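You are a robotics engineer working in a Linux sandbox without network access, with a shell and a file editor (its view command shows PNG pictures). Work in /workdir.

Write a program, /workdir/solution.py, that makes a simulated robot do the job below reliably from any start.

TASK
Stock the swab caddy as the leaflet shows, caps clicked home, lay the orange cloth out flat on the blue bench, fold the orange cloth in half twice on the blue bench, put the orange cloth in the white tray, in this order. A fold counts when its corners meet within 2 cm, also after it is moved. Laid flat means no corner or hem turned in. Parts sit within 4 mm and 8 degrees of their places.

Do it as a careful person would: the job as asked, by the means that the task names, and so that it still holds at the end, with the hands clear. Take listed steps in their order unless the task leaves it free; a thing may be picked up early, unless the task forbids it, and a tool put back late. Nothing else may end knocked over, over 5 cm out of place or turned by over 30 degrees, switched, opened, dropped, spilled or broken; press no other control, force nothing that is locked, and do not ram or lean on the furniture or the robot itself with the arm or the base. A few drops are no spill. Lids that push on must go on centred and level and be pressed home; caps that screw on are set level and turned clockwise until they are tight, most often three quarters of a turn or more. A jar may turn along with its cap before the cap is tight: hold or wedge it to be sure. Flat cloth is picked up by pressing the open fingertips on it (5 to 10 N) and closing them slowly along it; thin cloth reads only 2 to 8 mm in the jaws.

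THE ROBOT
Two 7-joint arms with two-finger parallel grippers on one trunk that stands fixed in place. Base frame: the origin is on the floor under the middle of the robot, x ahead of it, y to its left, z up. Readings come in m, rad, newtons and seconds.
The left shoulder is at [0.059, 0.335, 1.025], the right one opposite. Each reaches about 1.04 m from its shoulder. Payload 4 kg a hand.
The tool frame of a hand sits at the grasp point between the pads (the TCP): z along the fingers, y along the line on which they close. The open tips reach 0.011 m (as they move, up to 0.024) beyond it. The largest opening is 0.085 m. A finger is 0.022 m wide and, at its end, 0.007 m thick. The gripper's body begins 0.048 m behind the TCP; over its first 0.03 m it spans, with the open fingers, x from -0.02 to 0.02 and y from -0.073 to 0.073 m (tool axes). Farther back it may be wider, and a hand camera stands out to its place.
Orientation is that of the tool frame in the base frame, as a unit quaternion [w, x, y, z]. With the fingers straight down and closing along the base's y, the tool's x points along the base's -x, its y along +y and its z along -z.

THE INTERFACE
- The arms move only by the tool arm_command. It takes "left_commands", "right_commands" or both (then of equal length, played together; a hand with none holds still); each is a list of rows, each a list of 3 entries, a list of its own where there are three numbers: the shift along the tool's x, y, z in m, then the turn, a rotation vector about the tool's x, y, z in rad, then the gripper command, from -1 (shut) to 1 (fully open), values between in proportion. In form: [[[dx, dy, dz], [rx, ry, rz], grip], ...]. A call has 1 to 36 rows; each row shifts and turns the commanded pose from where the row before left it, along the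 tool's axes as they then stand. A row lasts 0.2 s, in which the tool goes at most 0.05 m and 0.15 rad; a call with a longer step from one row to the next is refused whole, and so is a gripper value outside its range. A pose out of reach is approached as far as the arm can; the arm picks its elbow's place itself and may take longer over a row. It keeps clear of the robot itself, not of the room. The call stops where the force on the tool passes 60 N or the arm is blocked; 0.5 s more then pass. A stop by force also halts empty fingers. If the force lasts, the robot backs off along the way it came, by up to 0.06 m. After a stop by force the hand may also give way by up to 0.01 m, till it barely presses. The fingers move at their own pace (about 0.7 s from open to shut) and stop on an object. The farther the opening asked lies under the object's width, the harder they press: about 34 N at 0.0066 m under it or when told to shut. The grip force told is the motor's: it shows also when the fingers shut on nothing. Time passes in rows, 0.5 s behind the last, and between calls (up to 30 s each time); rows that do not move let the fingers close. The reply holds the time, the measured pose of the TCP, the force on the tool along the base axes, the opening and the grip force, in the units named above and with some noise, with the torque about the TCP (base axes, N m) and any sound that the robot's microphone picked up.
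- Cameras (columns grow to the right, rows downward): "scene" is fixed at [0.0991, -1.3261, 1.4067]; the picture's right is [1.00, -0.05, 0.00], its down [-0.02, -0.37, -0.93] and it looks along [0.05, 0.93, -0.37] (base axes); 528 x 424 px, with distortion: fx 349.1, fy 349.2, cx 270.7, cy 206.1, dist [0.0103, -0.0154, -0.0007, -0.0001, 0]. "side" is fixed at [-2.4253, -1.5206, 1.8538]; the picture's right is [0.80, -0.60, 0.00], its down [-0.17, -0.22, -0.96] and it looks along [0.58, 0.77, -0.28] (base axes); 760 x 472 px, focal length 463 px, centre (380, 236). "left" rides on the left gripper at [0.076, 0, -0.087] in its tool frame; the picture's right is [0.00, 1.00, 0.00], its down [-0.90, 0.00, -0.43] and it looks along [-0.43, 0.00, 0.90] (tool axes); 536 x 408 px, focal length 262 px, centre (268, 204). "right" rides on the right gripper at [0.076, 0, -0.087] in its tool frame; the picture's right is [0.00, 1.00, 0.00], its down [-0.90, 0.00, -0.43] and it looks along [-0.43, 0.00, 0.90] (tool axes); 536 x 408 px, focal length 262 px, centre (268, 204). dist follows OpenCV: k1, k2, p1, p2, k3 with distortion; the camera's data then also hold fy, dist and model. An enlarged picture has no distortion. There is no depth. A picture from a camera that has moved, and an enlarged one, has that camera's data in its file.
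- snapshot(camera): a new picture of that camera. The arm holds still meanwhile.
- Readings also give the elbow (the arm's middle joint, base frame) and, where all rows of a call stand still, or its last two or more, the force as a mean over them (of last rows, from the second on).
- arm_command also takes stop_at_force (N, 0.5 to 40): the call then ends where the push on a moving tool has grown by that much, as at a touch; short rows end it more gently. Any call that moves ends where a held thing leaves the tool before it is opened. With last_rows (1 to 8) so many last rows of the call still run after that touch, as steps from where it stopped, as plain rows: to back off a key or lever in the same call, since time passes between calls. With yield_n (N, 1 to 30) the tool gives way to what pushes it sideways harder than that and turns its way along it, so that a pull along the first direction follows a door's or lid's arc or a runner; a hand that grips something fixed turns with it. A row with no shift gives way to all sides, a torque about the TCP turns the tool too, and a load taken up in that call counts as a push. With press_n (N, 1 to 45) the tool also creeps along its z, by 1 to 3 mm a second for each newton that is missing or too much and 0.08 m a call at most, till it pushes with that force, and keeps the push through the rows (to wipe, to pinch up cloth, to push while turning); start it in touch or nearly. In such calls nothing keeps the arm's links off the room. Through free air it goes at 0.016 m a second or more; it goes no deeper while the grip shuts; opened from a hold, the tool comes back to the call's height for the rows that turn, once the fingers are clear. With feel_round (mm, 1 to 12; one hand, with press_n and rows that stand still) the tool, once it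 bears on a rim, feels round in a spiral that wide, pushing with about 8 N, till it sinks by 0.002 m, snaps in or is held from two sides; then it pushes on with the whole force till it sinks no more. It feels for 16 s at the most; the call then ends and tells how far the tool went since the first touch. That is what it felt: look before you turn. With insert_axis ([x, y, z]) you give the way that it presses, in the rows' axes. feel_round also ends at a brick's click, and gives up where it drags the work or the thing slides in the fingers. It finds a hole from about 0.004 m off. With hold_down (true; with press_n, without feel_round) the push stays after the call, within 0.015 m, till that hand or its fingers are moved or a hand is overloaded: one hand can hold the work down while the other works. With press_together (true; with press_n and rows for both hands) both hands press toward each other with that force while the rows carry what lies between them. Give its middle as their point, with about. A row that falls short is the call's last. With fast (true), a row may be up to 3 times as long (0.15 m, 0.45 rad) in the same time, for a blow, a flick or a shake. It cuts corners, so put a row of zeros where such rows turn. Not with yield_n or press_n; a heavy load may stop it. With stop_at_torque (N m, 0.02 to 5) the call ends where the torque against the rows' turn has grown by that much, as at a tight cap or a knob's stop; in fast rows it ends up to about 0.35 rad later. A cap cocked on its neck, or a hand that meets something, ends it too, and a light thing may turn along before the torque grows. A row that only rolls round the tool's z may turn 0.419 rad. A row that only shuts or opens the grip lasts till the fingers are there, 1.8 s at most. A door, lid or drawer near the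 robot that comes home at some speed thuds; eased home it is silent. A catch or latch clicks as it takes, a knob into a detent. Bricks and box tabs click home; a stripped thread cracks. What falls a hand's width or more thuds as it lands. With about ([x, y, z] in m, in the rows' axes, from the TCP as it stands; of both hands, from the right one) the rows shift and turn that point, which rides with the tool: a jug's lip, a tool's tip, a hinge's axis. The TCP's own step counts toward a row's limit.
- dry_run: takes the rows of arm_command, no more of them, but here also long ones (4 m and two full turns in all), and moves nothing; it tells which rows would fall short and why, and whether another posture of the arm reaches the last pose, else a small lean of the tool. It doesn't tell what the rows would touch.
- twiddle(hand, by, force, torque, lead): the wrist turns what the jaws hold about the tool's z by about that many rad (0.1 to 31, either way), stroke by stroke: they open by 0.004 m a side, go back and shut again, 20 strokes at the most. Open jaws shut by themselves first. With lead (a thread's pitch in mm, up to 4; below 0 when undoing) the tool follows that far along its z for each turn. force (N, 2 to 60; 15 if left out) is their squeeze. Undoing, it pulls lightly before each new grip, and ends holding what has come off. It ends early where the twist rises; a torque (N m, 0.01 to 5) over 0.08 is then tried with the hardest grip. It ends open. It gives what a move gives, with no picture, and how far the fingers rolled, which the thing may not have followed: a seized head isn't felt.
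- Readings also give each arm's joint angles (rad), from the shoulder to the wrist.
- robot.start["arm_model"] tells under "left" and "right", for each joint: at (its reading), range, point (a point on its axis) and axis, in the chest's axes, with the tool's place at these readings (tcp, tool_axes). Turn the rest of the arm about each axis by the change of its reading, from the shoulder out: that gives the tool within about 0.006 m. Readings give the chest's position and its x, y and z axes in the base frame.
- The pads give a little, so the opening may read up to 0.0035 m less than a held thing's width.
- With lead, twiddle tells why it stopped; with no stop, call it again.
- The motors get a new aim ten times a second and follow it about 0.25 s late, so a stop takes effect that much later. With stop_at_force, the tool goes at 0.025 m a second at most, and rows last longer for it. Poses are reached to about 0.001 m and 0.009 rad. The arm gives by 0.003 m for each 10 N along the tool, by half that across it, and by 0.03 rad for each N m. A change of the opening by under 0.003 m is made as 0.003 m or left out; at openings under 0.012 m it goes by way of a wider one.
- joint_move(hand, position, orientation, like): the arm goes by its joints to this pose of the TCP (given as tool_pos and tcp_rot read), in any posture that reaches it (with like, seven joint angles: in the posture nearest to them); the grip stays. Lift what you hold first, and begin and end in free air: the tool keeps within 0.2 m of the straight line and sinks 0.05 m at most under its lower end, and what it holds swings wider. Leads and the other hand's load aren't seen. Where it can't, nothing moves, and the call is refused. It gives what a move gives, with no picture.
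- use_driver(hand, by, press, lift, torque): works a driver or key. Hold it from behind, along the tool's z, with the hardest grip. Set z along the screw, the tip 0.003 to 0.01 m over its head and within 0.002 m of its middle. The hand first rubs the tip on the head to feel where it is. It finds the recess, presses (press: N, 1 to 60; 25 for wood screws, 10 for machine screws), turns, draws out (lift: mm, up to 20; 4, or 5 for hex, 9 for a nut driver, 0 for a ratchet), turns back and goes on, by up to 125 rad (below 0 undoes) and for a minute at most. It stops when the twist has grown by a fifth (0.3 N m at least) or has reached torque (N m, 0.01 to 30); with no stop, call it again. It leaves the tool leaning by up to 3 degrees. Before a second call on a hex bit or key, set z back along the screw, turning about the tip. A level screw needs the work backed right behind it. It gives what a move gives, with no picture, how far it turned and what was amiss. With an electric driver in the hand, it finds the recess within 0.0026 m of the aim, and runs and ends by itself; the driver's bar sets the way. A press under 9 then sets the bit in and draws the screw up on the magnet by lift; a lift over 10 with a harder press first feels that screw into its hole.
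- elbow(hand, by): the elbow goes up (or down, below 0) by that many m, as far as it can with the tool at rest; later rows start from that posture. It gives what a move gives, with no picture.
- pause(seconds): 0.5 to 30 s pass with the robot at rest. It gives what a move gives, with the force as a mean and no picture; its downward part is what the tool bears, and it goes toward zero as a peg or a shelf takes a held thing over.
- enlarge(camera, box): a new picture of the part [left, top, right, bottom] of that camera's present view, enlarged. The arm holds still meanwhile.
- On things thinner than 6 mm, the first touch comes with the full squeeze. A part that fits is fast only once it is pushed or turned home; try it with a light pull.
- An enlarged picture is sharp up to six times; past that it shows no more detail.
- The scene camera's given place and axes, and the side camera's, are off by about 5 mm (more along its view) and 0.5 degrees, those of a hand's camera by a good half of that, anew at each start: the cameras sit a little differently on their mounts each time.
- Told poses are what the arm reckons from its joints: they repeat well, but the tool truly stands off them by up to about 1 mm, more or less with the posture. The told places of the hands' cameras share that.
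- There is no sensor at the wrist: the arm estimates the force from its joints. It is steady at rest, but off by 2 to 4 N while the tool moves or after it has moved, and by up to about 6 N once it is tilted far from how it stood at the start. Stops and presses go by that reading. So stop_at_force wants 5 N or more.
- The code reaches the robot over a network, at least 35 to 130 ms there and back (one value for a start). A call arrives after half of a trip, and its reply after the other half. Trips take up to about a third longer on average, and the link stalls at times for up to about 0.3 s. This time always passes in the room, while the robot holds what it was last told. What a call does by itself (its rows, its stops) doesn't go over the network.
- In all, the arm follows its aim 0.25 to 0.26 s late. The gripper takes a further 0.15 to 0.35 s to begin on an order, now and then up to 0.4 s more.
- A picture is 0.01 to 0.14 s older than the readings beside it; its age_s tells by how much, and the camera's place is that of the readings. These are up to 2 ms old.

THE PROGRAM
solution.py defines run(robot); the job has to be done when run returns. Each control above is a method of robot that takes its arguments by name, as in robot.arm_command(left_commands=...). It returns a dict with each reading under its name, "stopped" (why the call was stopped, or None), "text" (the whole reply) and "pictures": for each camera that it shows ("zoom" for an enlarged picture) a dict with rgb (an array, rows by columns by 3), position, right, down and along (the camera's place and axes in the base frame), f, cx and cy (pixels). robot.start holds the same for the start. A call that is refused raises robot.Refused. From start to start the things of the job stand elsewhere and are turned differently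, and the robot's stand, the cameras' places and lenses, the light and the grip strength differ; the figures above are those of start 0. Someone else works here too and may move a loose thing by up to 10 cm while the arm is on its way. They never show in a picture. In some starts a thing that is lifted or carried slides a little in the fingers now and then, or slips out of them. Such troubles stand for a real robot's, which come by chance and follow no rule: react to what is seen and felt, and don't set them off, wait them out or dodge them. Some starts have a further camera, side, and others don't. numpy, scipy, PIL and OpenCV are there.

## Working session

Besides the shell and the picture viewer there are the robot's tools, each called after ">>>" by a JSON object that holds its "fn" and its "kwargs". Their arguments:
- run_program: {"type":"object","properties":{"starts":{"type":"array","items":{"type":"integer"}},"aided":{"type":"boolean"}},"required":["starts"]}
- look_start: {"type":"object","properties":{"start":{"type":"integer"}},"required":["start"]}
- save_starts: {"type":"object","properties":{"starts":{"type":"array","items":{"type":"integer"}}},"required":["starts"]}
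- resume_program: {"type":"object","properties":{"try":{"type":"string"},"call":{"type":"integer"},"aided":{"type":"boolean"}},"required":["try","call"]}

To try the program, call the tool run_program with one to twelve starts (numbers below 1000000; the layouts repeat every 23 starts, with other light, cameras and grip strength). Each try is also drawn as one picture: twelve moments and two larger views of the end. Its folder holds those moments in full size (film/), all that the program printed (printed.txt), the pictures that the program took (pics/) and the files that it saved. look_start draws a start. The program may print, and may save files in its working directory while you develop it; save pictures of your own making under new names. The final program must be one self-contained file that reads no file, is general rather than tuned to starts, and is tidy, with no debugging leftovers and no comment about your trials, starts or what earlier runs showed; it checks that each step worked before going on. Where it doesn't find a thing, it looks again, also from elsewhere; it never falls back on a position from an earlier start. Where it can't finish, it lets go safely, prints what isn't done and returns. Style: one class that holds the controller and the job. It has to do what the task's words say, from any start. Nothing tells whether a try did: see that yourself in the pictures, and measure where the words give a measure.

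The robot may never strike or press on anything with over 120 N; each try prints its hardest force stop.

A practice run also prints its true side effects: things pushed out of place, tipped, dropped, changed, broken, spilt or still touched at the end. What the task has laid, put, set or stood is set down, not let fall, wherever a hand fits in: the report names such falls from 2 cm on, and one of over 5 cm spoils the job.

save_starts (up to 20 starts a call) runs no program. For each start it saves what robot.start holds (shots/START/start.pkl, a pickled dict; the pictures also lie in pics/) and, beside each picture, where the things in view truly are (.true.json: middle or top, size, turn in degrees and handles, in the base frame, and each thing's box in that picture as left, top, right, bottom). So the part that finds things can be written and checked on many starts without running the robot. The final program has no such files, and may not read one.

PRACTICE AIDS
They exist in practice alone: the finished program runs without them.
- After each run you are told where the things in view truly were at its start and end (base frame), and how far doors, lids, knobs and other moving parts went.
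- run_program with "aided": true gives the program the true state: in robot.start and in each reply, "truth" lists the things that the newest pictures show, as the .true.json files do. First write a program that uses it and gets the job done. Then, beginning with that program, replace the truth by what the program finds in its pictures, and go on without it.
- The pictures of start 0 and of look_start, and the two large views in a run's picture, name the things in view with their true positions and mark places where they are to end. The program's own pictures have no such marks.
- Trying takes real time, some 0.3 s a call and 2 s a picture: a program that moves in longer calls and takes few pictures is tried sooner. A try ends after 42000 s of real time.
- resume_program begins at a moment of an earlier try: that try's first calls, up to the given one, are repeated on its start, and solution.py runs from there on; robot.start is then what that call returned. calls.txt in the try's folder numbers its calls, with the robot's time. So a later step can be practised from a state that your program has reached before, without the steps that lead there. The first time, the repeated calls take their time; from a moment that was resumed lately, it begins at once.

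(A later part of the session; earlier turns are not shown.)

```bash
cd /workdir && cat src/5_stock.py
```

```text
    # ------------------------------------------------------------ finding the caddy and its parts

    def find_caddy(self, hand):
        """Finds the caddy, feels its height and calibrates the hand's camera on its edges."""
        for y in (0.3, 0.05, 0.55):
            self.move(hand, ([0.6, y * SIDE[hand], 1.04], attitude(0, 20)))
            view = self.look(hand)
            self.caddy = rough_caddy(view, np.arange(0.66, 0.9, 0.015))
            if self.caddy is not None:
                break
        else:
            raise Unfinished("the caddy was not found")
        pictures = [view.picture] + self.circle_caddy(hand, 22)
        self.caddy, self.mount[hand], _ = fit_caddy(pictures, self.caddy, self.mount[hand], True, True)
        angles = attitude(self.caddy[3], 20)
        edge = rotation_of(angles).apply([-0.011, 0, fingertip_depth(0)])
        spot = from_caddy(self.caddy, [-0.018, 0.028]) - edge
        self.opening[hand] = 0.0
        self.travel(hand, spot + 0.03 * UP, angles, self.caddy[2] + 0.15)
        if self.feel(hand, spot - 0.025 * UP, angles):
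            raise Unfinished("the caddy was not felt where it was seen")
        self.caddy[2] = self.pose(hand)[0][2] + edge[2]
        self.caddy, self.mount[hand], _ = fit_caddy(pictures, self.caddy, self.mount[hand], True)
        self.bench = self.caddy[2] - CADDY_HEIGHT - BOARD_THICKNESS
        self.shift(hand, 0.03 * UP)

    def circle_caddy(self, hand, lean):
        """Three pictures of the caddy, between which the hand turns its camera round."""
        toward = bearing(self.caddy[:3] - shoulder(hand))
        pictures = []
        for spin in (80, 0, -80):
            angles = attitude(toward + SIDE[hand] * spin, lean, toward)
            self.move(hand, (viewpoint(self.caddy[:3], angles, 0.27, 120), angles))
            pictures.append(self.look(hand, self.caddy[:3], 0.12).picture)
        return pictures

    def calibrate(self, hand):
        """Calibrates a further hand's camera on the caddy."""
        _, mount, share = fit_caddy(self.circle_caddy(hand, 36), self.caddy, self.mount[hand], True)
        if share > 0.3:
            self.mount[hand] = mount
        self.park(hand, flipped=False)

    def track_caddy(self, view, hand):
        """Corrects the caddy's pose from a picture, and with it what stands on its board; False if it is unclear."""
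        caddy, _, share = fit_caddy([view.picture], self.caddy, self.mount[hand])
        if share < 0.3:
            rough = rough_caddy(view, [self.caddy[2]])
            if rough is not None:
                caddy, _, share = fit_caddy([view.picture], rough, self.mount[hand])
        if share < 0.3:
            return False
        for thing in self.loose:
            thing.foot = at_height(from_caddy(caddy, to_caddy(self.caddy, thing.foot)), thing.foot[2])
        self.caddy = caddy
        return True

    def seat(self, kind, hole):
        """Where a part's foot is once it is home."""
        return from_caddy(self.caddy, HOLES[hole]) + (PARTS[kind].seat - HOLE_DEPTH) * UP

    def survey(self, hand, aside=0.0):
        """Looks from three sides for the parts that are not in the caddy yet."""
        middle = from_caddy(self.caddy, BOARD_MIDDLE) + [-0.025, aside, 0]
        self.opening[hand] = FULL_OPENING
        views = []
        for tilt in (0, 25, -25):
            angles = np.array([0.0, 16.0, tilt])
            self.travel(hand, viewpoint(middle, angles, 0.38, 135), angles, self.bench + 0.2)
            views.append(self.look(hand, middle, 0.19))
        if not aside:
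            self.track_caddy(views[0], hand)
            self.grey = board_grey(views[0], self.caddy)
        spots = on_ground(self.caddy, middle[:2] + grid(np.arange(-0.16, 0.2, 0.003), np.arange(-0.24, 0.24, 0.003)))
        spots = spots[(np.abs(to_caddy(self.caddy, spots)) > np.add(CADDY_HALF, 0.005)).any(1)]
        for view in views:
            self.tell_colours(view)
            for image in view.maps.values():
                image *= above_fingers(view)
            for kind, hole in self.stocked:
                blank_out(view, kind, self.seat(kind, hole), UP)
        self.loose = []
        for kind in PARTS:
            for _ in range(sum(step[0] == kind and step not in self.stocked for step in LEAFLET)):
                trials = [find_part(views, kind, spots, lying) for lying in (False, True)]
                thing = max(trials, key=lambda trial: trial.score - 0.1 * trial.lying)
                if thing.score > 0.35:
                    self.loose.append(thing)
                    for view in views:
                        blank_out(view, kind, thing.foot, thing.axis)
        self.holders = self.holders or [(to_caddy(self.caddy, thing.foot), PARTS[thing.kind].holder)
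                                        for thing in self.loose if PARTS[thing.kind].holder and not thing.lying]

    def tell_colours(self, view):
        """Gives a picture its colour maps, allowing for its exposure."""
        ground = view.rgb[..., 1][above_fingers(view) & ~yellow_mask(view.rgb)]
        exposure = np.clip(np.median(ground) / self.grey[1], 0.75, 1.1) if len(ground) else 1.0
        view.maps = colour_maps(view, self.grey * exposure)

    def locate(self, hand, kind):
        """A loose part of this kind: the one last seen, else one found on the board or beside it."""
        for aside in (None, 0.0, -0.25, 0.2):
            if aside is not None:
                self.survey(hand, aside)
            things = [thing for thing in self.loose if thing.kind == kind]
            if things:
                return max(things, key=lambda thing: thing.foot[1])
        raise Unfinished(f"the {kind} was not found")

    def sight(self, hand, thing):
        """Corrects a part's pose from close by; False if it is no longer there."""
        part = PARTS[thing.kind]
        if thing.lying:
            view = self.look(hand, thing.foot + part.length / 2 * thing.axis, part.length / 2 + 0.015)
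            self.tell_colours(view)
            middle = thing.foot + sum(part.bands[0][:2]) / 2 * thing.axis
            spots = on_ground(self.caddy, middle[:2] + grid(*[np.arange(-0.01, 0.0101, 0.002)] * 2))
            found = find_part([view], thing.kind, spots, True)
            if found.score < 0.5 or found.axis @ thing.axis < 0.9:
                return False
            thing.foot, thing.axis = found.foot, found.axis
            return True
        view = self.look(hand, thing.foot + part.length * UP, part.width / 2 + 0.016)
        foot = find_rim(view, thing.kind, thing.foot, 0.008)
        thing.foot = thing.foot if foot is None else foot
        return foot is not None

    def is_home(self, hand, kind, hole):
        """Whether the part is seen in its place in the caddy."""
        seat, angles = self.seat(kind, hole), attitude(0, 20)
        top = seat + PARTS[kind].length * UP
        self.travel(hand, viewpoint(top, angles, 0.19, 120), angles, self.bench + 0.18)
        view = self.look(hand, top - 0.015 * UP, 0.04)
        if PARTS[kind].rims:
            return find_rim(view, kind, seat, 0.005) is not None
        self.tell_colours(view)
        return find_part([view], kind, seat + at_height(grid([-0.002, 0.002], [-0.002, 0.002]), 0.0), False).score > 0.3

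    # ------------------------------------------------------------ stocking the caddy

    def obstacles(self, but=None):
        """What stands on the bench, as upright cylinders: rows of x, y, radius and top."""
        ground = self.caddy[2] - CADDY_HEIGHT
        rows = [np.r_[self.caddy[:2], 5.0, ground - 0.008]]
        rows += [np.r_[from_caddy(self.caddy, [0, y])[:2], 0.042, self.caddy[2]] for y in np.linspace(-0.07, 0.07, 5)]
        standing = [(kind, self.seat(kind, hole)) for kind, hole in self.stocked]
        for thing in self.loose:
            part = PARTS[thing.kind]
            if thing is but:
                continue
            if thing.lying:
                rows += [np.r_[(thing.foot + t * thing.axis)[:2], part.width / 2, thing.foot[2] + part.width / 2]
                         for t in np.linspace(0, part.length, 8)]
            else:
                standing.append((thing.kind, thing.foot))
        rows += [np.r_[foot[:2], PARTS[kind].width / 2, foot[2] + PARTS[kind].length] for kind, foot in standing]
        rows += [np.r_[from_caddy(self.caddy, spot)[:2], 0.012, ground + top] for spot, top in self.holders]
        if self.tray is not None:
            rim = grid(*[np.linspace(-1, 1, 15)] * 2)
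            rows += [np.r_[x, y, 0.003, z] for x, y, z in from_caddy(self.tray, rim[np.abs(rim).max(1) == 1] * TRAY_HALF)]
        return np.array(rows)

    def hold_position(self, thing, foot, axis, angles):
        """The TCP position for holding a part that has this foot and axis."""
        part = PARTS[thing.kind]
        beyond = min(0.012, part.width / 2 - 0.0035) if thing.lying else 0.012
        return foot + part.grasp * axis - rotation_of(angles).apply(UP) * (fingertip_depth(part.width) - beyond)

    def room(self, hand, thing, foot, axis, angles, opening, obstacles):
        """How good a hold is, in mm: its clearance as far as that matters, less what it lacks in reach."""
        position = self.hold_position(thing, foot, axis, angles)
        others = obstacles[(length(obstacles[:, :2] - foot[:2]) > 0.006) | (obstacles[:, 2] > 0.03)]
        free = clearance(rotation_of(angles).apply(hand_points(opening)) + position, others)
        beyond = max(overreach(hand, position + rise * UP, angles) for rise in (0.0, 0.03 if thing.lying else 0.12))
        return 1000 * (min(free, 0.004) - 0.004 - 2 * max(beyond, 0.0))

    def plan_transfer(self, hand, thing, seat, obstacles):
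        """The hand's attitudes for taking and for seating a part, or None if no hold is free and within reach."""
        width = PARTS[thing.kind].width
        spins = self.caddy[3] + np.arange(-90, 91, 10)
        if thing.lying:
            takes = [(lean, spin_along(thing.axis), lean - 90) for lean in (80, 70, 60)]
        else:
            takes = [(lean, spin, lean) for lean in (20, 25, 30) for spin in spins]
        puts = {(lean, spin): self.room(hand, thing, seat, UP, attitude(spin, lean), width + 0.007, obstacles)
                for lean in {take[0] for take in takes}
                for spin in (self.caddy[3:] if thing.kind == "brush" else spins)}
        best_value, best = -np.inf, None
        for lean, spin, slant in takes:
            take = self.room(hand, thing, thing.foot, thing.axis, attitude(spin, slant), width + 0.012, obstacles)
            for (put_lean, put_spin), put in puts.items():
                value = take + put - abs(slant) / 3 - abs(put_spin) / 30 - abs(put_spin - spin) / 4 * (not thing.lying)
                if put_lean == lean and min(take, put) > -5 and value > best_value:
                    best_value, best = value, (attitude(spin, slant), attitude(put_spin, lean))
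        return best

    def take(self, hand, thing, angles):
        """Comes down on a part in stages, looking again at each, and grips it; False if that failed."""
        part = PARTS[thing.kind]

        def hold(rise=0.0):
            turn = (bearing(thing.axis) - angles[0] + 180) % 360 - 180 if thing.lying else 0.0
            aligned = attitude(angles[0] + turn, angles[1:] @ heading(angles[0]))
            return self.hold_position(thing, thing.foot, thing.axis, aligned) + rise * UP, aligned

        self.opening[hand] = part.width + 0.012
        over = self.bench + 0.16
        if thing.lying:
            lookout = attitude(angles[0], 15, 0)
            self.travel(hand, viewpoint(thing.foot + part.length / 2 * thing.axis, lookout, 0.24, 150), lookout, over)
            if not self.sight(hand, thing):
                return False
            self.move(hand, within_reach(hand, *hold(over - hold()[0][2])))
            rises = [0.03, 0.0]
        else:
            self.travel(hand, *hold(over - hold()[0][2]), over)
            if not self.sight(hand, thing):
                return False
            rises = [rise for rise in (part.length - part.grasp + 0.03, 0.0) if hold(rise)[0][2] < over - 0.02]
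        for rise in rises:
            self.move(hand, (at_height(hold()[0], self.pose(hand)[0][2]), self.pose(hand)[1]))
            self.feel(hand, *hold(rise))
            if self.pose(hand)[0][2] > hold(rise + 0.006)[0][2]:
                return False
            if (rise or not thing.lying) and not self.sight(hand, thing):
                return False
        if not thing.lying:
            self.move(hand, hold())
        self.set_opening([hand], 0.0)
        self.note_grip(hand, thing.foot, thing.axis)
        return self.holds(hand, thing.kind)

    def holds(self, hand, kind):
        return -0.005 < self.state[hand + "_opening"] - PARTS[kind].width < 0.003

    def note_grip(self, hand, foot, axis):
        """Remembers how the held part sits in the tool frame."""
        position, angles = self.pose(hand)
        self.held = rotation_of(angles).inv().apply([foot - position, axis])

    def carry(self, hand, thing, foot, angles):
        """Carries the held part's foot to a place, no higher than its way needs; False if it was lost."""
        here, now = self.pose(hand)
        position = foot - rotation_of(angles).apply(self.held[0])
        obstacles = self.obstacles(thing)
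        points = np.r_[hand_points(PARTS[thing.kind].width), body_points(thing.kind, *self.held)]
        for over in np.arange(max(here[2] + 0.02, position[2]), here[2] + 0.3, 0.005):
            way = [within_reach(hand, at_height(here, over), now), within_reach(hand, at_height(position, over), angles)]
            if all(clearance(rotation_of(pose[3:]).apply(points) + pose[:3], obstacles) > 0.008
                   for pose in np.linspace(np.concatenate(way[0]), np.concatenate(way[1]), 16)):
                break
        self.move(hand, (here + 0.012 * UP, now), *way, (position, angles), step=0.025)
        return self.holds(hand, thing.kind)

    def set_down(self, hand, thing, foot, angles):
        """Sets the held part down with its foot here and lets go."""
        if self.carry(hand, thing, foot + (PARTS[thing.kind].holder * (not thing.lying) + 0.01) * UP, angles):
            self.feel(hand, foot - rotation_of(angles).apply(self.held[0]) - 0.015 * UP, angles)
        self.let_go(hand, thing.kind)

    def let_go(self, hand, kind):
        """Opens just enough to free the part and withdraws."""
        self.set_opening([hand], max(PARTS[kind].width + 0.007, self.opening[hand]))
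        position, angles = self.pose(hand)
        position = position + 0.02 * UP - 0.03 * rotation_of(angles).apply(UP) * (length(angles[1:]) > 45)
        self.move(hand, (position, angles), within_reach(hand, at_height(position, self.bench + 0.18), angles))

    def bring_nearer(self, hand, thing, seat):
        """Lays a lying part at a free spot from which it can be stood up in the caddy."""
        part, obstacles = PARTS[thing.kind], self.obstacles(thing)
        slant = max((0, 10, -10, 20, -20, 30, -30, 40, -40), key=lambda lean: self.room(
            hand, thing, thing.foot, thing.axis, attitude(spin_along(thing.axis), lean), part.width + 0.012, obstacles))
        axis, angles = at_height(heading(self.caddy[3]), 0.0), attitude(self.caddy[3], slant)
        spots = from_caddy(self.caddy, grid([-0.16, -0.13], np.arange(-0.2, 0.21, 0.01)))
        for spot in spots[np.argsort(length(spots - thing.foot))]:
            ends = on_ground(self.caddy, body_points(thing.kind, spot - part.grasp * axis, axis, margin=0.003))
            laid = SimpleNamespace(kind=thing.kind, axis=axis, lying=True,
                                   foot=at_height(spot - part.grasp * axis, ends[0, 2] + part.width / 2))
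            if (np.ptp(ends[:, 2]) == 0 and clearance(ends, obstacles[1:]) > 0.005
                    and self.room(hand, laid, laid.foot, axis, angles, part.width + 0.007, obstacles) > -3
                    and self.plan_transfer(hand, laid, seat, obstacles)):
                if self.take(hand, thing, attitude(spin_along(thing.axis), slant)):
                    self.set_down(hand, thing, laid.foot, angles)
                return
        raise Unfinished(f"there is no room to take the {thing.kind}")

    def aim(self, hand, thing, hole, angles):
        """From beside its hole, the pose that seats the held part, by what the camera shows of both."""
        part, seat = PARTS[thing.kind], self.seat(thing.kind, hole)
        if not thing.lying:
            self.track_caddy(self.look(hand), hand)
            seat = self.seat(thing.kind, hole)
            position, now = self.pose(hand)
            top = position + rotation_of(now).apply(self.held[0] + part.length * self.held[1])
            view = self.look(hand, (top + seat + (part.mouth - part.seat) * UP) / 2, 0.04)
            self.note_grip(hand, *find_held(view, thing.kind, top - part.length * UP, at_height(heading(now[0]), 0.0)))
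            host = find_rim(view, part.host, self.seat(part.host, hole), 0.004) if part.host else None
            seat = seat if host is None else at_height(host, seat[2])
        upright = Rotation.from_rotvec(np.cross(rotation_of(angles).apply(self.held[1]), UP)) * rotation_of(angles)
        return seat - upright.apply(self.held[0]), attitude_of(upright)

    def insert(self, hand, thing, hole, angles):
        """Lowers the held part into its place, trying beside it where it catches; False if it did not get home."""
        part = PARTS[thing.kind]
        depth = part.mouth - part.seat
        beside = (depth + 0.012) * UP - at_height(0.018 * heading(angles[0]), 0.0)
        self.clicked = False
        for nudge in 0.001 * np.array([(0, 0), (0, 0), (1.5, 0), (-1.5, 0), (0, 1.5), (0, -1.5), (3, 0), (-3, 0)]):
            if not self.carry(hand, thing, self.seat(thing.kind, hole) + beside, angles):
                return False
            home, upright = self.aim(hand, thing, hole, angles)
            home[:2] += nudge
            for _ in range(2):
                self.move(hand, (home + (depth + 0.012) * UP, upright))
            for force in (TOUCH_FORCE, 11):
                if self.pose(hand)[0][2] > home[2] + 0.003:
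                    self.feel(hand, home - 0.025 * UP, upright, force)
            if thing.lying and self.pose(hand)[0][2] > home[2] + depth / 2:
                self.play({hand: [self.row(hand)] * 3}, press_n=8, feel_round=5,
                          insert_axis=rotation_of(upright).inv().apply(-UP).tolist())
            if self.pose(hand)[0][2] < home[2] + depth / 2:
                if not part.host or self.press_home(hand) or self.pose(hand)[0][2] < home[2] + 0.001:
                    return True
            self.move(hand, (at_height(self.pose(hand)[0], home[2] + depth + 0.012), upright), step=0.015)
        return False

    def press_home(self, hand):
        """Pushes the held cap straight down, giving way sideways, till it clicks; False if it did not."""
        to_tool = rotation_of(self.pose(hand)[1]).inv()
        pushed = np.zeros(3)
        while not self.clicked and pushed[2] > -0.05 and self.state[hand + "_force"][2] < 48:
            push = at_height(np.clip(0.0005 * np.array(self.state[hand + "_force"][:2]), -0.003, 0.003), -0.007)
            if not self.play({hand: [self.row(hand, to_tool.apply(push)), self.row(hand), self.row(hand)]}):
                return self.clicked
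            pushed += push
        self.play({hand: [self.row(hand, to_tool.apply(-pushed / 4))] * 4})
        return self.clicked

    def stock_part(self, hand, kind, hole):
        """One attempt at one step of the leaflet; True if the part is then seen in its place."""
        thing = self.locate(hand, kind)
        plan = self.plan_transfer(hand, thing, self.seat(kind, hole), self.obstacles(thing))
        done = False
        if plan is not None:
            taken = self.take(hand, thing, plan[0])
            if taken and not self.insert(hand, thing, hole, plan[1]) and self.holds(hand, kind):
                self.set_down(hand, thing, thing.foot, plan[0])
            else:
                self.let_go(hand, kind)
                done = taken and self.is_home(hand, kind, hole)
        elif thing.lying:
            self.bring_nearer(hand, thing, self.seat(kind, hole))
        self.loose = [other for other in self.loose if done and other is not thing]
        return done

    def stock_caddy(self):
        hand = "left"
        for each in HANDS:
            self.get_ready(each)
        self.find_caddy(hand)
        self.park(hand, flipped=False)
        self.calibrate("right")
        for kind, hole in LEAFLET:
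            if not any(self.stock_part(hand, kind, hole) for _ in range(6)):
                raise Unfinished(f"the {kind} is not home in the caddy")
            self.stocked.append((kind, hole))
```

```bash
cd /workdir && cat src/3_cloth.py
```

```text
# ---------------------------------------------------------------- the cloth and the tray

CLOTH_SIDE = 0.3
OUTLINE_STEP = 0.002
CORNER_HOLD = 0.04
PINCH_OPENING = 0.036
FINGER_HALF = 0.011
OVERHANG = 0.017
MARGIN = 0.025
PACKET_HOLD = 0.065
COMB = ((-0.11, 0.1, 5), (0.0, 0.08, 5), (0.12, 0.08, 8))
EDGE_LEAN = 55
EDGE_OPENING = 0.05
TRAY_HALF = (0.11, 0.105)
TRAY_HEIGHT = 0.025


def cross(a, b):
    return a[..., 0] * b[..., 1] - a[..., 1] * b[..., 0]


def orange_mask(rgb):
    r, g, b = np.moveaxis(cv2.GaussianBlur(np.float32(rgb), (0, 0), 0.8) + 1, -1, 0)
    return (r > 1.25 * b) & (r > 80) & (g - b > 0.12 * (r - b)) & ((g - b < 0.7 * (r - b)) | (r > 245))


def outline_of(view, mask, z):
    """The outline of the mask's largest patch on this plane, anticlockwise in even steps, or None."""
    contours = cv2.findContours(cv2.morphologyEx(np.uint8(mask), cv2.MORPH_OPEN, np.ones((2, 2))),
                                cv2.RETR_EXTERNAL, cv2.CHAIN_APPROX_NONE)[0]
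    contour = max(contours, key=cv2.contourArea, default=[])
    if len(contour) < 60:
        return None
    points = on_plane(view, ndimage.gaussian_filter1d(contour[:, 0] + 0.0, 1.0, axis=0, mode="wrap"), z)[:, :2]
    points = points if area_of(points) > 0 else points[::-1]
    run = np.r_[0.0, np.cumsum(length(np.roll(points, -1, 0) - points))]
    steps = np.arange(0.0, run[-1], OUTLINE_STEP)
    return np.stack([np.interp(steps, run[:-1], points[:, axis], period=run[-1]) for axis in (0, 1)], -1)


def area_of(outline):
    return cross(outline, np.roll(outline, -1, 0)).sum() / 2


def centre_of(outline):
    ahead = np.roll(outline, -1, 0)
    return cross(outline, ahead) @ (outline + ahead) / (6 * area_of(outline))


def find_corners(outline):
    """The outline's outward corners, each with its index, tip, inward direction and angle."""
    ahead, behind = (unit(np.roll(outline, -steps, 0) - outline) for steps in (10, -10))
    angles = np.degrees(np.arctan2(cross(ahead, behind), (ahead * behind).sum(1))) % 360
    corners = []
    for index in np.flatnonzero((angles == ndimage.minimum_filter1d(angles, 21, mode="wrap")) & (angles < 140)):
        edges = [np.take(outline, index + way * np.arange(4, 28), 0, mode="wrap") for way in (1, -1)]
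        ways = [unit(edge[12:].mean(0) - edge[:12].mean(0)) for edge in edges]
        corners.append(SimpleNamespace(index=index, tip=outline[index], inward=unit(ways[0] + ways[1]),
                                       angle=angle_between(*ways) % 360))
    return [corner for corner in corners if corner.angle < 150]


def find_sides(outline):
    """The outline's long straight sides: their ends in anticlockwise order, inward bearing and how like a hem each is."""
    vertices = cv2.approxPolyDP(np.float32(outline), 0.012, True)[:, 0]
    spans = np.roll(vertices, -1, 0) - vertices
    sides = []
    for index in np.flatnonzero(length(spans) > 0.12):
        along, inward = turned(outline - vertices[index], -bearing(spans[index])).T
        share = along / length(spans[index])
        points = outline[(np.abs(share - 0.5) < 0.42) & (np.abs(inward) < 0.02)]
        axis = np.linalg.svd(points - points.mean(0), full_matrices=False)[2][0]
        way = axis * np.sign(axis @ spans[index])
        run = (outline[(np.abs(share - 0.5) < 0.6) & (np.abs(inward) < 0.025)] - points.mean(0)) @ way
        turns = [abs(angle_between(spans[index + step - 1], spans[(index + step) % len(spans)]) - 90) for step in (0, 1)]
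        sides.append(SimpleNamespace(
            ends=points.mean(0) + np.outer([run.min(), run.max()], way), way=bearing(turned(way, 90)), length=np.ptp(run),
            flaw=abs(np.ptp(run) - CLOTH_SIDE) + 0.001 * np.minimum(turns, 30).sum() + 3 * cross(points, way).std()))
    return sides


def side_facing(sides, way):
    """The side whose inward bearing is nearest to this one."""
    side = max(sides, key=lambda side: heading(side.way) @ heading(way), default=None)
    if side is None or heading(side.way) @ heading(way) < 0.5:
        raise Setback("the cloth has no straight side there")
    return side


def fit_rectangle(outline):
    """The corners of the least rectangle round an outline, anticlockwise from the near left one."""
    box = np.float64(cv2.boxPoints(cv2.minAreaRect(np.float32(outline))))
    box = box if area_of(box) > 0 else box[::-1]
    return np.roll(box, -np.argmax(box[:, 1] - box[:, 0]), 0)


def find_bench_edge(view, bench):
    """The x at which the blue top begins."""
    xs = np.arange(0.35, 0.8, 0.002)
    r, g, b = sample(view, view.rgb, at_height(grid(xs, np.linspace(-0.3, 0.3, 31)), bench)).T
    blue = ((b > 1.1 * r) & (b > g) & (b > 90)).reshape(len(xs), -1).mean(1)
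    return xs[np.argmax(np.cumsum(0.3 - blue))] + 0.002


def fit_corners(outline):
    """Where the lines along the outline's four sides meet, in the order of the corners of its rectangle."""
    box = fit_rectangle(outline)
    marks = np.linspace(box, np.roll(box, -1, 0), 6)[[1, 4]]
    starts, ends = outline[length(marks[..., None, :] - outline).argmin(-1)]
    ways, before = ends - starts, np.roll(ends - starts, 1, 0)
    return starts + ways * (cross(np.roll(starts, 1, 0) - starts, before) / (cross(ways, before) + 1e-12))[:, None]


def gaps_to(outline, points):
    return length(points[..., None, :] - outline).min(-1)


def curled_corners(outline):
    """Which corners of the open cloth fall short of where its sides meet."""
    return np.flatnonzero(gaps_to(outline, fit_corners(outline)) > 0.0075)


def has_shape(outline, folds, slack=0.0):
    """Whether the outline is that of the cloth halved so many times, with nothing turned in or sticking out."""
    corners = fit_corners(outline)
    border = np.linspace(corners, np.roll(corners, -1, 0), 12)
    halved = np.array([folds > 0, folds > 0, folds > 1, folds > 1])
    misses = np.sort(length(border[-1] - border[0])) - (CLOTH_SIDE - 0.007) / (1 + halved)
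    return ((np.abs(misses) < np.where(halved, 0.009, 0.013) + slack / 3).all()
            and gaps_to(outline, border).max() < 0.014 + slack)


def is_packet(outline):
    """Whether the outline is that of the cloth folded twice, also where it does not lie level."""
    box = fit_rectangle(outline)
    return area_of(outline) > 0.2 * CLOTH_SIDE ** 2 and length(box - np.roll(box, 1, 0)).max() < CLOTH_SIDE / 2 + 0.025


def find_tray(view, bench):
    """The tray's pose (x, y, height of its rim and yaw) where the picture shows it pale on blue, or None."""
    r, _, b = np.moveaxis(np.float32(view.rgb) + 1, -1, 0)
    tint = np.where(above_fingers(view) & ~orange_mask(view.rgb), r / b, np.nan)
    step, z = 0.003, bench + TRAY_HEIGHT
    xs, ys, ticks = np.arange(0.4, 1.1, step), np.arange(-0.7, 0.1, step), step * np.arange(-60, 61)
    plan = sample(view, tint, at_height(grid(xs, ys), z)).reshape(len(xs), -1)
    blue = np.nanpercentile(plan, 30)
    pale = np.float32(np.nan_to_num(2 * ramp((plan - blue) / (1 - blue), 0.35, 0.65) - 1))
    best_score, best = 0.45, None
    for yaw in np.arange(0, 180, 3):
        beyond = (np.abs(turned(grid(ticks, ticks), -yaw)) - TRAY_HALF).max(1).reshape(len(ticks), -1)
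        kernel = np.float32(-np.sign(beyond) * (np.abs(beyond) < 0.012))
        scores = cv2.filter2D(pale, -1, kernel / np.abs(kernel).sum(), borderType=cv2.BORDER_CONSTANT)
        row, column = np.unravel_index(scores.argmax(), scores.shape)
        if scores.max() > best_score:
            best_score, best = scores.max(), np.array([xs[row], ys[column], z, yaw])
    return best
```

```bash
cd /workdir && cat src/6_cloth.py
```

```text
    # ------------------------------------------------------------ seeing the cloth

    def cloth_mask(self, view):
        """The cloth's pixels, without the caddy whose yellow is near its colour."""
        mask = np.uint8(orange_mask(view.rgb))
        block = from_caddy(self.caddy, grid([-1, 1], [-1, 1]) * np.add(CADDY_HALF, 0.006))
        cv2.fillConvexPoly(mask, cv2.convexHull(np.int32(project(view, np.r_[block, block - CADDY_HEIGHT * UP]))), 0)
        return mask

    def cloth_outline(self, view):
        return outline_of(view, self.cloth_mask(view), self.bench + 0.002)

    def overview(self, hand, y):
        """A picture from high above this part of the bench."""
        self.move(hand, ([0.59, y, self.bench + 0.37], attitude(SIDE[hand] * max(SIDE[hand] * y - 0.1, 0) * 70, 18, 0)))
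        return self.look(hand)

    def see_cloth(self):
        """The cloth's outline from above, with the hands clear of it; the tray and the bench are noted on the way."""
        self.opening.update(left=FULL_OPENING, right=FULL_OPENING)
        self.park(*HANDS)
        for hand, y in (("right", -0.03), ("right", -0.35), ("left", 0.3)):
            view = self.overview(hand, y)
            self.note_tray(view)
            self.front = self.front or find_bench_edge(view, self.bench)
            outline = self.cloth_outline(view)
            if outline is not None and area_of(outline) > 0.005 and abs(outline[:, 1].mean() - y) < 0.22:
                return outline
        raise Unfinished("the cloth was not found")

    def note_tray(self, view):
        tray = find_tray(view, self.bench)
        self.tray = self.tray if tray is None else tray
        return tray is not None

    def sight_corner(self, hand, corner):
        """A corner seen again from close above."""
        outline = self.cloth_outline(self.look(hand, at_height(corner.tip, self.bench), 0.08))
        found = [other for other in ([] if outline is None else find_corners(outline))
                 if length(other.tip - corner.tip) < 0.025 and other.inward @ corner.inward > 0.7]
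        if not found:
            raise Setback("the cloth has moved")
        return min(found, key=lambda other: length(other.tip - corner.tip))

    def sight_tip(self, hand, expected):
        """Where the near hem and this hand's side of the cloth meet, seen from close by."""
        outline = self.cloth_outline(self.look(hand, at_height(expected, self.bench), 0.08))
        if outline is not None:
            ahead, inward = ((outline - expected) * [1, -SIDE[hand]])[length(outline - expected) < 0.08].T
            side = inward[ahead > 0.025].min(initial=1.0)
            hem = ahead[inward > side + 0.01].min(initial=1.0)
            if length([hem, side]) < 0.045:
                return expected + [hem, -SIDE[hand] * side]
        raise Setback("the cloth's corner is not where it should be")

    def unmoved(self, hand, outline):
        """Whether this hand sees the cloth's border where the outline has it."""
        view = self.look(hand)
        seen = np.where(above_fingers(view), self.cloth_mask(view), np.nan)
        inward = 0.012 * turned(unit(np.roll(outline, -5, 0) - np.roll(outline, 5, 0)), 90)
        steps = np.subtract(*[sample(view, seen, at_height(outline + way, self.bench)) for way in (inward, -inward)])
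        return np.nansum(steps) >= 0.5 * np.isfinite(steps).sum()

    def beyond_tray(self, points):
        """How far each point lies outside the tray's rim; below zero within it."""
        return np.ones(len(points)) if self.tray is None else (np.abs(to_caddy(self.tray, points)) - TRAY_HALF).max(1)

    def is_free(self, points):
        """Whether a fingertip at these points is clear of the tray and of the caddy's board."""
        beside_board = (np.abs(to_caddy(self.caddy, points) - BOARD_MIDDLE) - BOARD_HALF).max(1)
        return min(self.beyond_tray(points).min(), beside_board.min()) > 0.015

    def lane(self, points=None):
        """The y at which a shape, by default the flat cloth, has most room between the caddy's board and the tray."""
        square = grid(*[np.linspace(-1, 1, 21)] * 2)
        square = square[np.abs(square).max(1) == 1]
        points = CLOTH_SIDE / 2 * square + [self.front + CLOTH_SIDE / 2, 0] if points is None else points

        def gaps(border):
            return (border[:, None, 1] - points[:, 1])[np.abs(border[:, None, 0] - points[:, 0]) < 0.015]

        most = gaps(from_caddy(self.caddy, BOARD_MIDDLE + square * BOARD_HALF)).min(initial=0.1)
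        least = -1.0 if self.tray is None else gaps(from_caddy(self.tray, square * TRAY_HALF)).max(initial=-1.0)
        return max((most + least) / 2, min(most - 0.015, -0.025))

    # ------------------------------------------------------------ taking hold of the cloth

    def has_cloth(self, hand):
        return self.opening[hand] == 0 and 0.0007 < self.state[hand + "_opening"] < 0.016

    def fingertips(self, hand):
        position, angles = self.pose(hand)
        return position + fingertip_depth(0.0) * rotation_of(angles).apply(UP)

    def jaw(self, hand, spot, height, lean=0.0, way=0.0):
        """The pose with the shut fingertips over a spot, the pads facing this way and the fingers leaning along it."""
        angles = attitude(way + SIDE[hand] * 90, lean, way)
        return within_reach(hand, *fingertips_at(at_height(spot, self.bench + height), angles))

    def abreast(self, x, y, height, chord, lean=0.0, way=0.0):
        """Poses for both hands side by side, their fingertips a chord apart about this point."""
        return {hand: self.jaw(hand, [x, y] + SIDE[hand] * chord / 2 * heading(way + 90), height, lean, way)
                for hand in HANDS}

    def pinch(self, spot):
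        """Presses the open fingertips on the cloth here, shuts them slowly along it and lifts it a little."""
        hand = HANDS[int(spot[1] < self.lane())]
        self.park(*HANDS)
        self.opening[hand] = PINCH_OPENING
        self.reach(*[{hand: self.jaw(hand, spot, height)} for height in (0.2, 0.08)])
        self.feel(hand, *self.jaw(hand, spot, -0.005))
        rows = [self.row(hand)] * 2
        for self.opening[hand] in np.linspace(PINCH_OPENING, 0.0, 10)[1:]:
            rows.append(self.row(hand))
        self.play({hand: rows + [self.row(hand)] * 2}, press_n=7)
        self.lift(hand)

    def drag(self, *stages):
        """Presses the shut fingertips on the cloth at the first stage's places and draws it through the others."""
        def over(stage, height):
            return {hand: self.jaw(hand, spot, height, 0, way) for hand, (spot, way) in stage.items()}

        hands = list(stages[0])
        self.move_both(over(stages[0], 0.006), step=0.012)
        self.play({hand: [self.row(hand)] * 5 for hand in hands}, press_n=6)
        height = np.mean([self.fingertips(hand)[2] for hand in hands]) - self.bench
        self.move_both(*[over(stage, height) for stage in stages[1:]], step=0.015, press_n=6)
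        self.lift(*hands)

    def drag_corner(self, hand, corner):
        """Drags a corner under a fingertip till it juts over the bench's edge."""
        turn = -bearing(corner.inward)
        self.park(hand)
        self.opening[hand] = 0.0
        self.reach(*[{hand: self.jaw(hand, corner.tip + CORNER_HOLD * corner.inward, height, 0, -turn / 2)}
                     for height in (0.14, 0.07)])
        corner = self.sight_corner(hand, corner)
        spots = np.linspace(corner.tip + CORNER_HOLD * corner.inward, [self.front + 0.012, self.lane()], 11)
        self.drag(*[{hand: (spot, turn * (min(count / 8, 1) - 0.5))} for count, spot in enumerate(spots)])

    def slide(self, outline, hem, folds, past_edge):
        """Slides the cloth under two fingertips till this hem is the near one, so far past the edge; gives its ends."""
        turn, middle = np.clip(-hem.way, -95, 95), centre_of(outline)
        spot, now, chord = middle, -turn / 2, 0.18
        if folds:
            crease = side_facing(find_sides(outline), hem.way - 90 * folds)
            spot, now, chord = crease.ends.mean(0) + 0.01 * heading(crease.way), crease.way % 360 - 180, 0.24 - 0.06 * folds
        elif abs(turn) < 55:
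            spot, now, chord = hem.ends.mean(0) + 0.055 * heading(hem.way), hem.way, max(hem.length - 0.09, 0.12)
        goal = self.front + past_edge + (middle - hem.ends.mean(0)) @ heading(hem.way)
        stages = []
        for x, angle in np.linspace([middle[0], 0], [goal, turn], 2 + int(abs(turn) / 10)):
            y = self.lane(turned(outline[::4] - middle, angle) + [x, 0]) if stages else middle[1]
            between = [x, y] + turned(spot - middle, angle)
            stages.append({hand: (between + SIDE[hand] * chord / 2 * heading(now + angle + 90), now + angle) for hand in HANDS})
        self.park("right")
        self.opening.update(left=0.0, right=0.0)
        self.reach(*[self.abreast(*spot, height, chord, 0, now) for height in (0.14, 0.03)])
        if not all(self.unmoved(hand, outline) for hand in HANDS):
            raise Setback("the cloth has moved")
        self.drag(*stages)
        return [x, y] + turned(hem.ends - middle, turn)

    def square_up(self, outline, way, folds):
        """Slides the cloth till the hem that faces this way lies along the bench's edge; gives the outline and hem."""
        for _ in range(6):
            hem = side_facing(find_sides(outline), way)
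            if abs(hem.way) < 15 and hem.ends[:, 0].min() > self.front + 0.006:
                return outline, hem
            left, right = self.slide(outline, hem, folds, MARGIN)
            outline, way = self.see_cloth(), bearing(turned(right - left, 90))
        raise Setback("the cloth did not come to the bench's edge")

    def present(self, outline, way, folds):
        """Slides the cloth till the hem that faces this way juts over the bench's edge; gives that hem's ends."""
        return self.slide(*self.square_up(outline, way, folds), folds, -OVERHANG)

    def grip_edge(self, ys):
        """Takes the jutting hem by its faces at each hand's y, the lower finger rising along the bench's edge."""
        x, ahead = self.front - 0.003, heading(EDGE_LEAN)[0] / 2
        self.reach({hand: self.jaw(hand, [x - 0.025, y], 0.0, EDGE_LEAN) for hand, y in ys.items()})
        self.move_both({hand: self.jaw(hand, [x + ahead * EDGE_OPENING, y], 0.0, EDGE_LEAN) for hand, y in ys.items()},
                       step=0.015)
        rows = {hand: [] for hand in ys}
        for hand in ys:
            back = rotation_of(self.pose(hand)[1]).inv().apply([-ahead * EDGE_OPENING / 5, 0.0, 0.0002])
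            for self.opening[hand] in np.linspace(EDGE_OPENING, 0.0, 6)[1:]:
                rows[hand].append(self.row(hand, back))
        self.play({hand: rows[hand] + [self.row(hand)] * 3 for hand in ys})
        if not all(self.has_cloth(hand) for hand in ys):
            self.let_go_hem(*ys)
            raise Setback("the cloth was not gripped")

    def come_to_edge(self, ys):
        """Brings the open fingers to just above the bench's edge at each hand's y."""
        self.opening.update(left=EDGE_OPENING, right=EDGE_OPENING)
        self.park(*HANDS)
        self.reach(*[{hand: self.jaw(hand, [self.front - 0.03, y], height, lean) for hand, y in ys.items()}
                     for height, lean in ((0.16, 10), (0.06, EDGE_LEAN - 10))])

    def take_hem(self, ends, insets):
        """Takes the jutting hem so far in from each hand's end; gives how deep it lies between the fingers."""
        ends = {hand: end for hand, end in zip(HANDS, ends) if hand in insets}
        ys = {hand: end[1] - SIDE[hand] * insets[hand] for hand, end in ends.items()}
        self.come_to_edge(ys)
        tips = np.array([self.sight_tip(hand, end) for hand, end in ends.items() if len(ends) == 1 or insets[hand] < 0.04])
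        if gaps_to(np.array(list(ends.values())), tips).max() > 0.025:
            raise Setback("the cloth has moved")
        self.grip_edge(ys)
        return np.mean([self.fingertips(hand)[0] for hand in ys]) - tips[:, 0].mean()

    def hang(self, ends, insets):
        """Lifts the cloth by its jutting hem and combs it; gives how far apart the fingertips are and how deep in."""
        chord, depth = ends[0, 1] - ends[1, 1] - sum(insets.values()), self.take_hem(ends, insets)
        aside = (insets["right"] - insets["left"]) / 2
        self.draw(chord, (0.02, 0.1, 40), (0.0, 0.33, 15), (-0.11, 0.33, 5), *COMB, aside=aside)
        return chord, depth

    # ------------------------------------------------------------ letting go of the cloth

    def lift(self, *hands):
        self.move_both({hand: within_reach(hand, self.pose(hand)[0] + 0.06 * UP, self.pose(hand)[1]) for hand in hands},
                       step=0.015)

    def release(self, *hands):
        """Opens the fingers and lifts them off the cloth."""
        self.set_opening(hands, EDGE_OPENING)
        self.lift(*hands)

    def let_go_hem(self, *hands, aside=0.0):
        """Opens the leaning fingers by raising the upper one, and draws them off the hem: so far outward, then back."""
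        rows = {hand: [] for hand in hands}
        for hand in hands:
            rise = [0.0, 0.003 * np.sign(rotation_of(self.pose(hand)[1]).apply([0.0, 1.0, 0.0])[2]), 0.0]
            for count, self.opening[hand] in enumerate(np.linspace(0.014, 0.038, 5)):
                rows[hand] += [self.row(hand, rise)] if count else [self.row(hand)] * 3
        self.play(rows)
        if aside:
            self.play({hand: [self.row(hand, [aside / 5, 0.0, 0.0])] * 5 for hand in hands})
        poses = {hand: self.pose(hand) for hand in hands}
        self.move_both({hand: (position - 0.035 * rotation_of(angles).apply(UP), angles)
                        for hand, (position, angles) in poses.items()},
                       {hand: (position + at_height(-0.03 * unit(angles[1:]), 0.16), angles * [1, 0.2, 0.2])
                        for hand, (position, angles) in poses.items()}, step=0.02)

    def put_down(self):
        """Hangs whatever the hands hold of the cloth, combs it and lays it down with its lowest part nearest."""
        holding = [hand for hand in HANDS if self.has_cloth(hand)]
        if not holding:
            return
        self.park(*[hand for hand in HANDS if hand not in holding])
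        chord = length(self.fingertips(holding[0]) - self.fingertips(holding[-1]))
        drop = 0.44 - 0.4 * chord
        for hand in holding:
            self.splay(hand)
        for x, height, lean in ((0.05, drop, 10), (-0.11, drop, 5), *COMB, (drop - 0.06, 0.04, 20)):
            poses = self.abreast(self.front + x, self.lane(), height, chord, lean)
            self.move_both({hand: poses[hand] for hand in holding}, step=0.02)
        self.release(*holding)
        self.lead = 0.0

    # ------------------------------------------------------------ laying the cloth flat

    def draw(self, chord, *points, aside=0.0):
        """Carries the held hem level along the lane, through points given by way past the edge, height and lean."""
        self.reach(*[self.abreast(self.front + x, self.lane() + aside, height, chord, lean) for x, height, lean in points],
                   step=0.02)

    def open_up(self, outline):
        """Lifts the heap by a corner and draws it up over the bench's edge, so that its lowest corner lies clear."""
        hand = "right"
        corners = [corner for corner in find_corners(outline) if abs(bearing(corner.inward)) < 140
                   and self.is_free(np.linspace(corner.tip + CORNER_HOLD * corner.inward, [self.front, self.lane()], 12))]
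        if not corners:
            self.pinch(centre_of(outline))
            return self.put_down()
        self.drag_corner(hand, min(corners, key=lambda corner: corner.angle + abs(bearing(corner.inward)) / 6))
        outline = self.see_cloth()
        x, y = outline[outline[:, 0] < outline[:, 0].min() + 0.015].mean(0)
        if x > self.front - 0.003:
            raise Setback("the corner does not jut over the edge")
        self.come_to_edge({hand: y})
        self.grip_edge({hand: y})
        self.reach({hand: self.jaw(hand, [self.front + 0.03, y], 0.1, 40)}, step=0.02)
        self.put_down()

    def lay_flat(self, outline):
        """One round of laying the cloth out: by its best hem if it lies mostly open, else by a corner."""
        hidden = max(0.9 - area_of(outline) / CLOTH_SIDE ** 2, 0.02)
        hem = min((side for side in find_sides(outline) if side.length > 0.17),
                  key=lambda side: side.flaw + hidden * abs(side.way - self.lead) / 200, default=None)
        if hidden > 0.35 or hem is None or not self.is_free(np.linspace(hem.ends, centre_of(outline), 8)[2:].reshape(-1, 2)):
            return self.open_up(outline)
        sure, unsure = HANDS if hem.ends[0, 0] < hem.ends[1, 0] else HANDS[::-1]
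        ends = self.present(outline, hem.way, 0)
        span = ends[0, 1] - ends[1, 1]
        insets = dict.fromkeys(HANDS, FINGER_HALF)
        if span < CLOTH_SIDE - 0.02:
            insets = {sure: 0.016, unsure: min(CLOTH_SIDE - span + FINGER_HALF, span - 0.14)}
        chord, _ = self.hang(ends, insets)
        self.draw(chord, (0.3, 0.05, 10), (0.33, 0.02, 10), aside=(insets["right"] - insets["left"]) / 2)
        self.release(*HANDS)
        self.lead = 90 * np.sign(insets["left"] - insets["right"])

    def hold_down(self, hand):
        self.play({hand: [self.row(hand)] * 8}, press_n=9, hold_down=True)

    def smooth(self, outline):
        """Strokes each curled corner outward and presses it flat, while the other hand holds the cloth down."""
        def over(hand, inset, height):
            inward = unit(corners.mean(0) - tips[hand])
            return {hand: self.jaw(hand, tips[hand] + inset * inward, height, 30, bearing(inward * np.sign(inward[0])))}

        outline, _ = self.square_up(outline, 0, 0)
        corners = fit_corners(outline)
        self.opening.update(left=0.0, right=0.0)
        self.park("right")
        for index in curled_corners(outline):
            hand, holder = HANDS[::-1] if index in (1, 2) else HANDS
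            tips = {hand: corners[index], holder: corners[index - 2]}
            self.reach({**over(hand, 0.07, 0.12), **over(holder, 0.07, 0.12)})
            if not any(self.unmoved(each, outline) for each in HANDS):
                raise Setback("the cloth has moved")
            self.reach({**over(hand, 0.07, 0.03), **over(holder, 0.07, 0.03)})
            self.move_both(over(holder, 0.07, 0.007), step=0.015)
            self.hold_down(holder)
            self.move_both(over(hand, 0.07, 0.022), over(hand, 0.022, 0.011), step=0.008)
            self.hold_down(hand)
            self.lift(*HANDS)

    # ------------------------------------------------------------ folding the cloth and putting it away

    def fold(self, outline, folds):
        """Folds the cloth in half: trails the far hem onto the bench and brings the held one back on top of it."""
        sides = [side for side in find_sides(outline) if not folds or side.length < 0.2]
        ends = self.present(outline, side_facing(sides, -45 * folds).way, folds)
        chord, depth = self.hang(ends, dict.fromkeys(HANDS, FINGER_HALF))
        self.draw(chord, (0.28, 0.09, 25), (0.23, 0.12, 25), (0.17, 0.12, 30), (0.115, 0.085, 40))
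        ends = [self.sight_tip(hand, np.array([self.front + 0.05, self.lane() + SIDE[hand] * (chord / 2 + FINGER_HALF)]))
                for hand in HANDS]
        way = bearing(ends[0] - ends[1]) - 90
        goal = np.mean(ends, 0) + (depth - 0.002 + 0.005 * folds) * heading(way)
        self.reach(self.abreast(*goal + 0.02 * heading(way), 0.045, chord, 50, way),
                   self.abreast(*goal, 0.014 + 0.003 * folds, chord, EDGE_LEAN, way), step=0.012)
        self.let_go_hem(*HANDS, aside=0.03)

    def put_away(self, outline):
        """Takes the folded cloth by its hems and draws it flat into the tray."""
        def over_tray(along, height, lean):
            way = (self.tray[3] + 45) % 90 - 45
            spot = self.tray[:2] + turned([along, PACKET_HOLD - CLOTH_SIDE / 4], way)
            return {hand: self.jaw(hand, spot, height, lean, way)}

        hand = "right"
        self.locate_tray()
        self.take_hem(self.present(outline, 0, 2), {hand: PACKET_HOLD})
        here = self.fingertips(hand)
        self.reach({hand: self.jaw(hand, here + [0.03, 0, 0], 0.08, 50)}, {hand: self.jaw(hand, here + [0.08, 0, 0], 0.2, 45)},
                   over_tray(0.05, 0.2, 45), step=0.02)
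        self.note_tray(self.look(hand))
        self.reach(over_tray(0.05, 0.2, 45), over_tray(0.05, 0.145, 45), over_tray(0.005, 0.1, 45),
                   over_tray(-0.03, 0.055, 40), over_tray(-0.045, 0.02, 35), step=0.015)
        self.let_go_hem(hand)

    def locate_tray(self):
        """Looks at the tray from above, and along the bench for it if it is not there."""
        for y in ([] if self.tray is None else [self.tray[1]]) + [-0.35, -0.6, -0.1]:
            if self.note_tray(self.overview("right", y)):
                return
        raise Unfinished("the tray was not found")

    def do_cloth(self):
        """Looks at the cloth before each step and goes on from the last state that it is seen to have reached."""
        folds, smoothed = 0, False
        for _ in range(12):
            outline = self.see_cloth()
            beyond = self.beyond_tray(outline)
            if folds == 2 and is_packet(outline) and beyond.max() < 0.005:
                return
            reached = [count for count in range(folds + 1) if has_shape(outline, count) and beyond.min() > -0.005]
            try:
                if not smoothed and has_shape(outline, 0, 0.025) and len(curled_corners(outline)):
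                    self.smooth(outline)
                    smoothed = True
                elif not reached:
                    folds, smoothed = 0, False
                    self.lay_flat(outline)
                elif reached[0] < 2:
                    folds = reached[0] + 1
                    self.fold(outline, reached[0])
                else:
                    self.put_away(outline)
            except Setback:
                self.put_down()
        raise Unfinished("the cloth is not folded in the tray")
```

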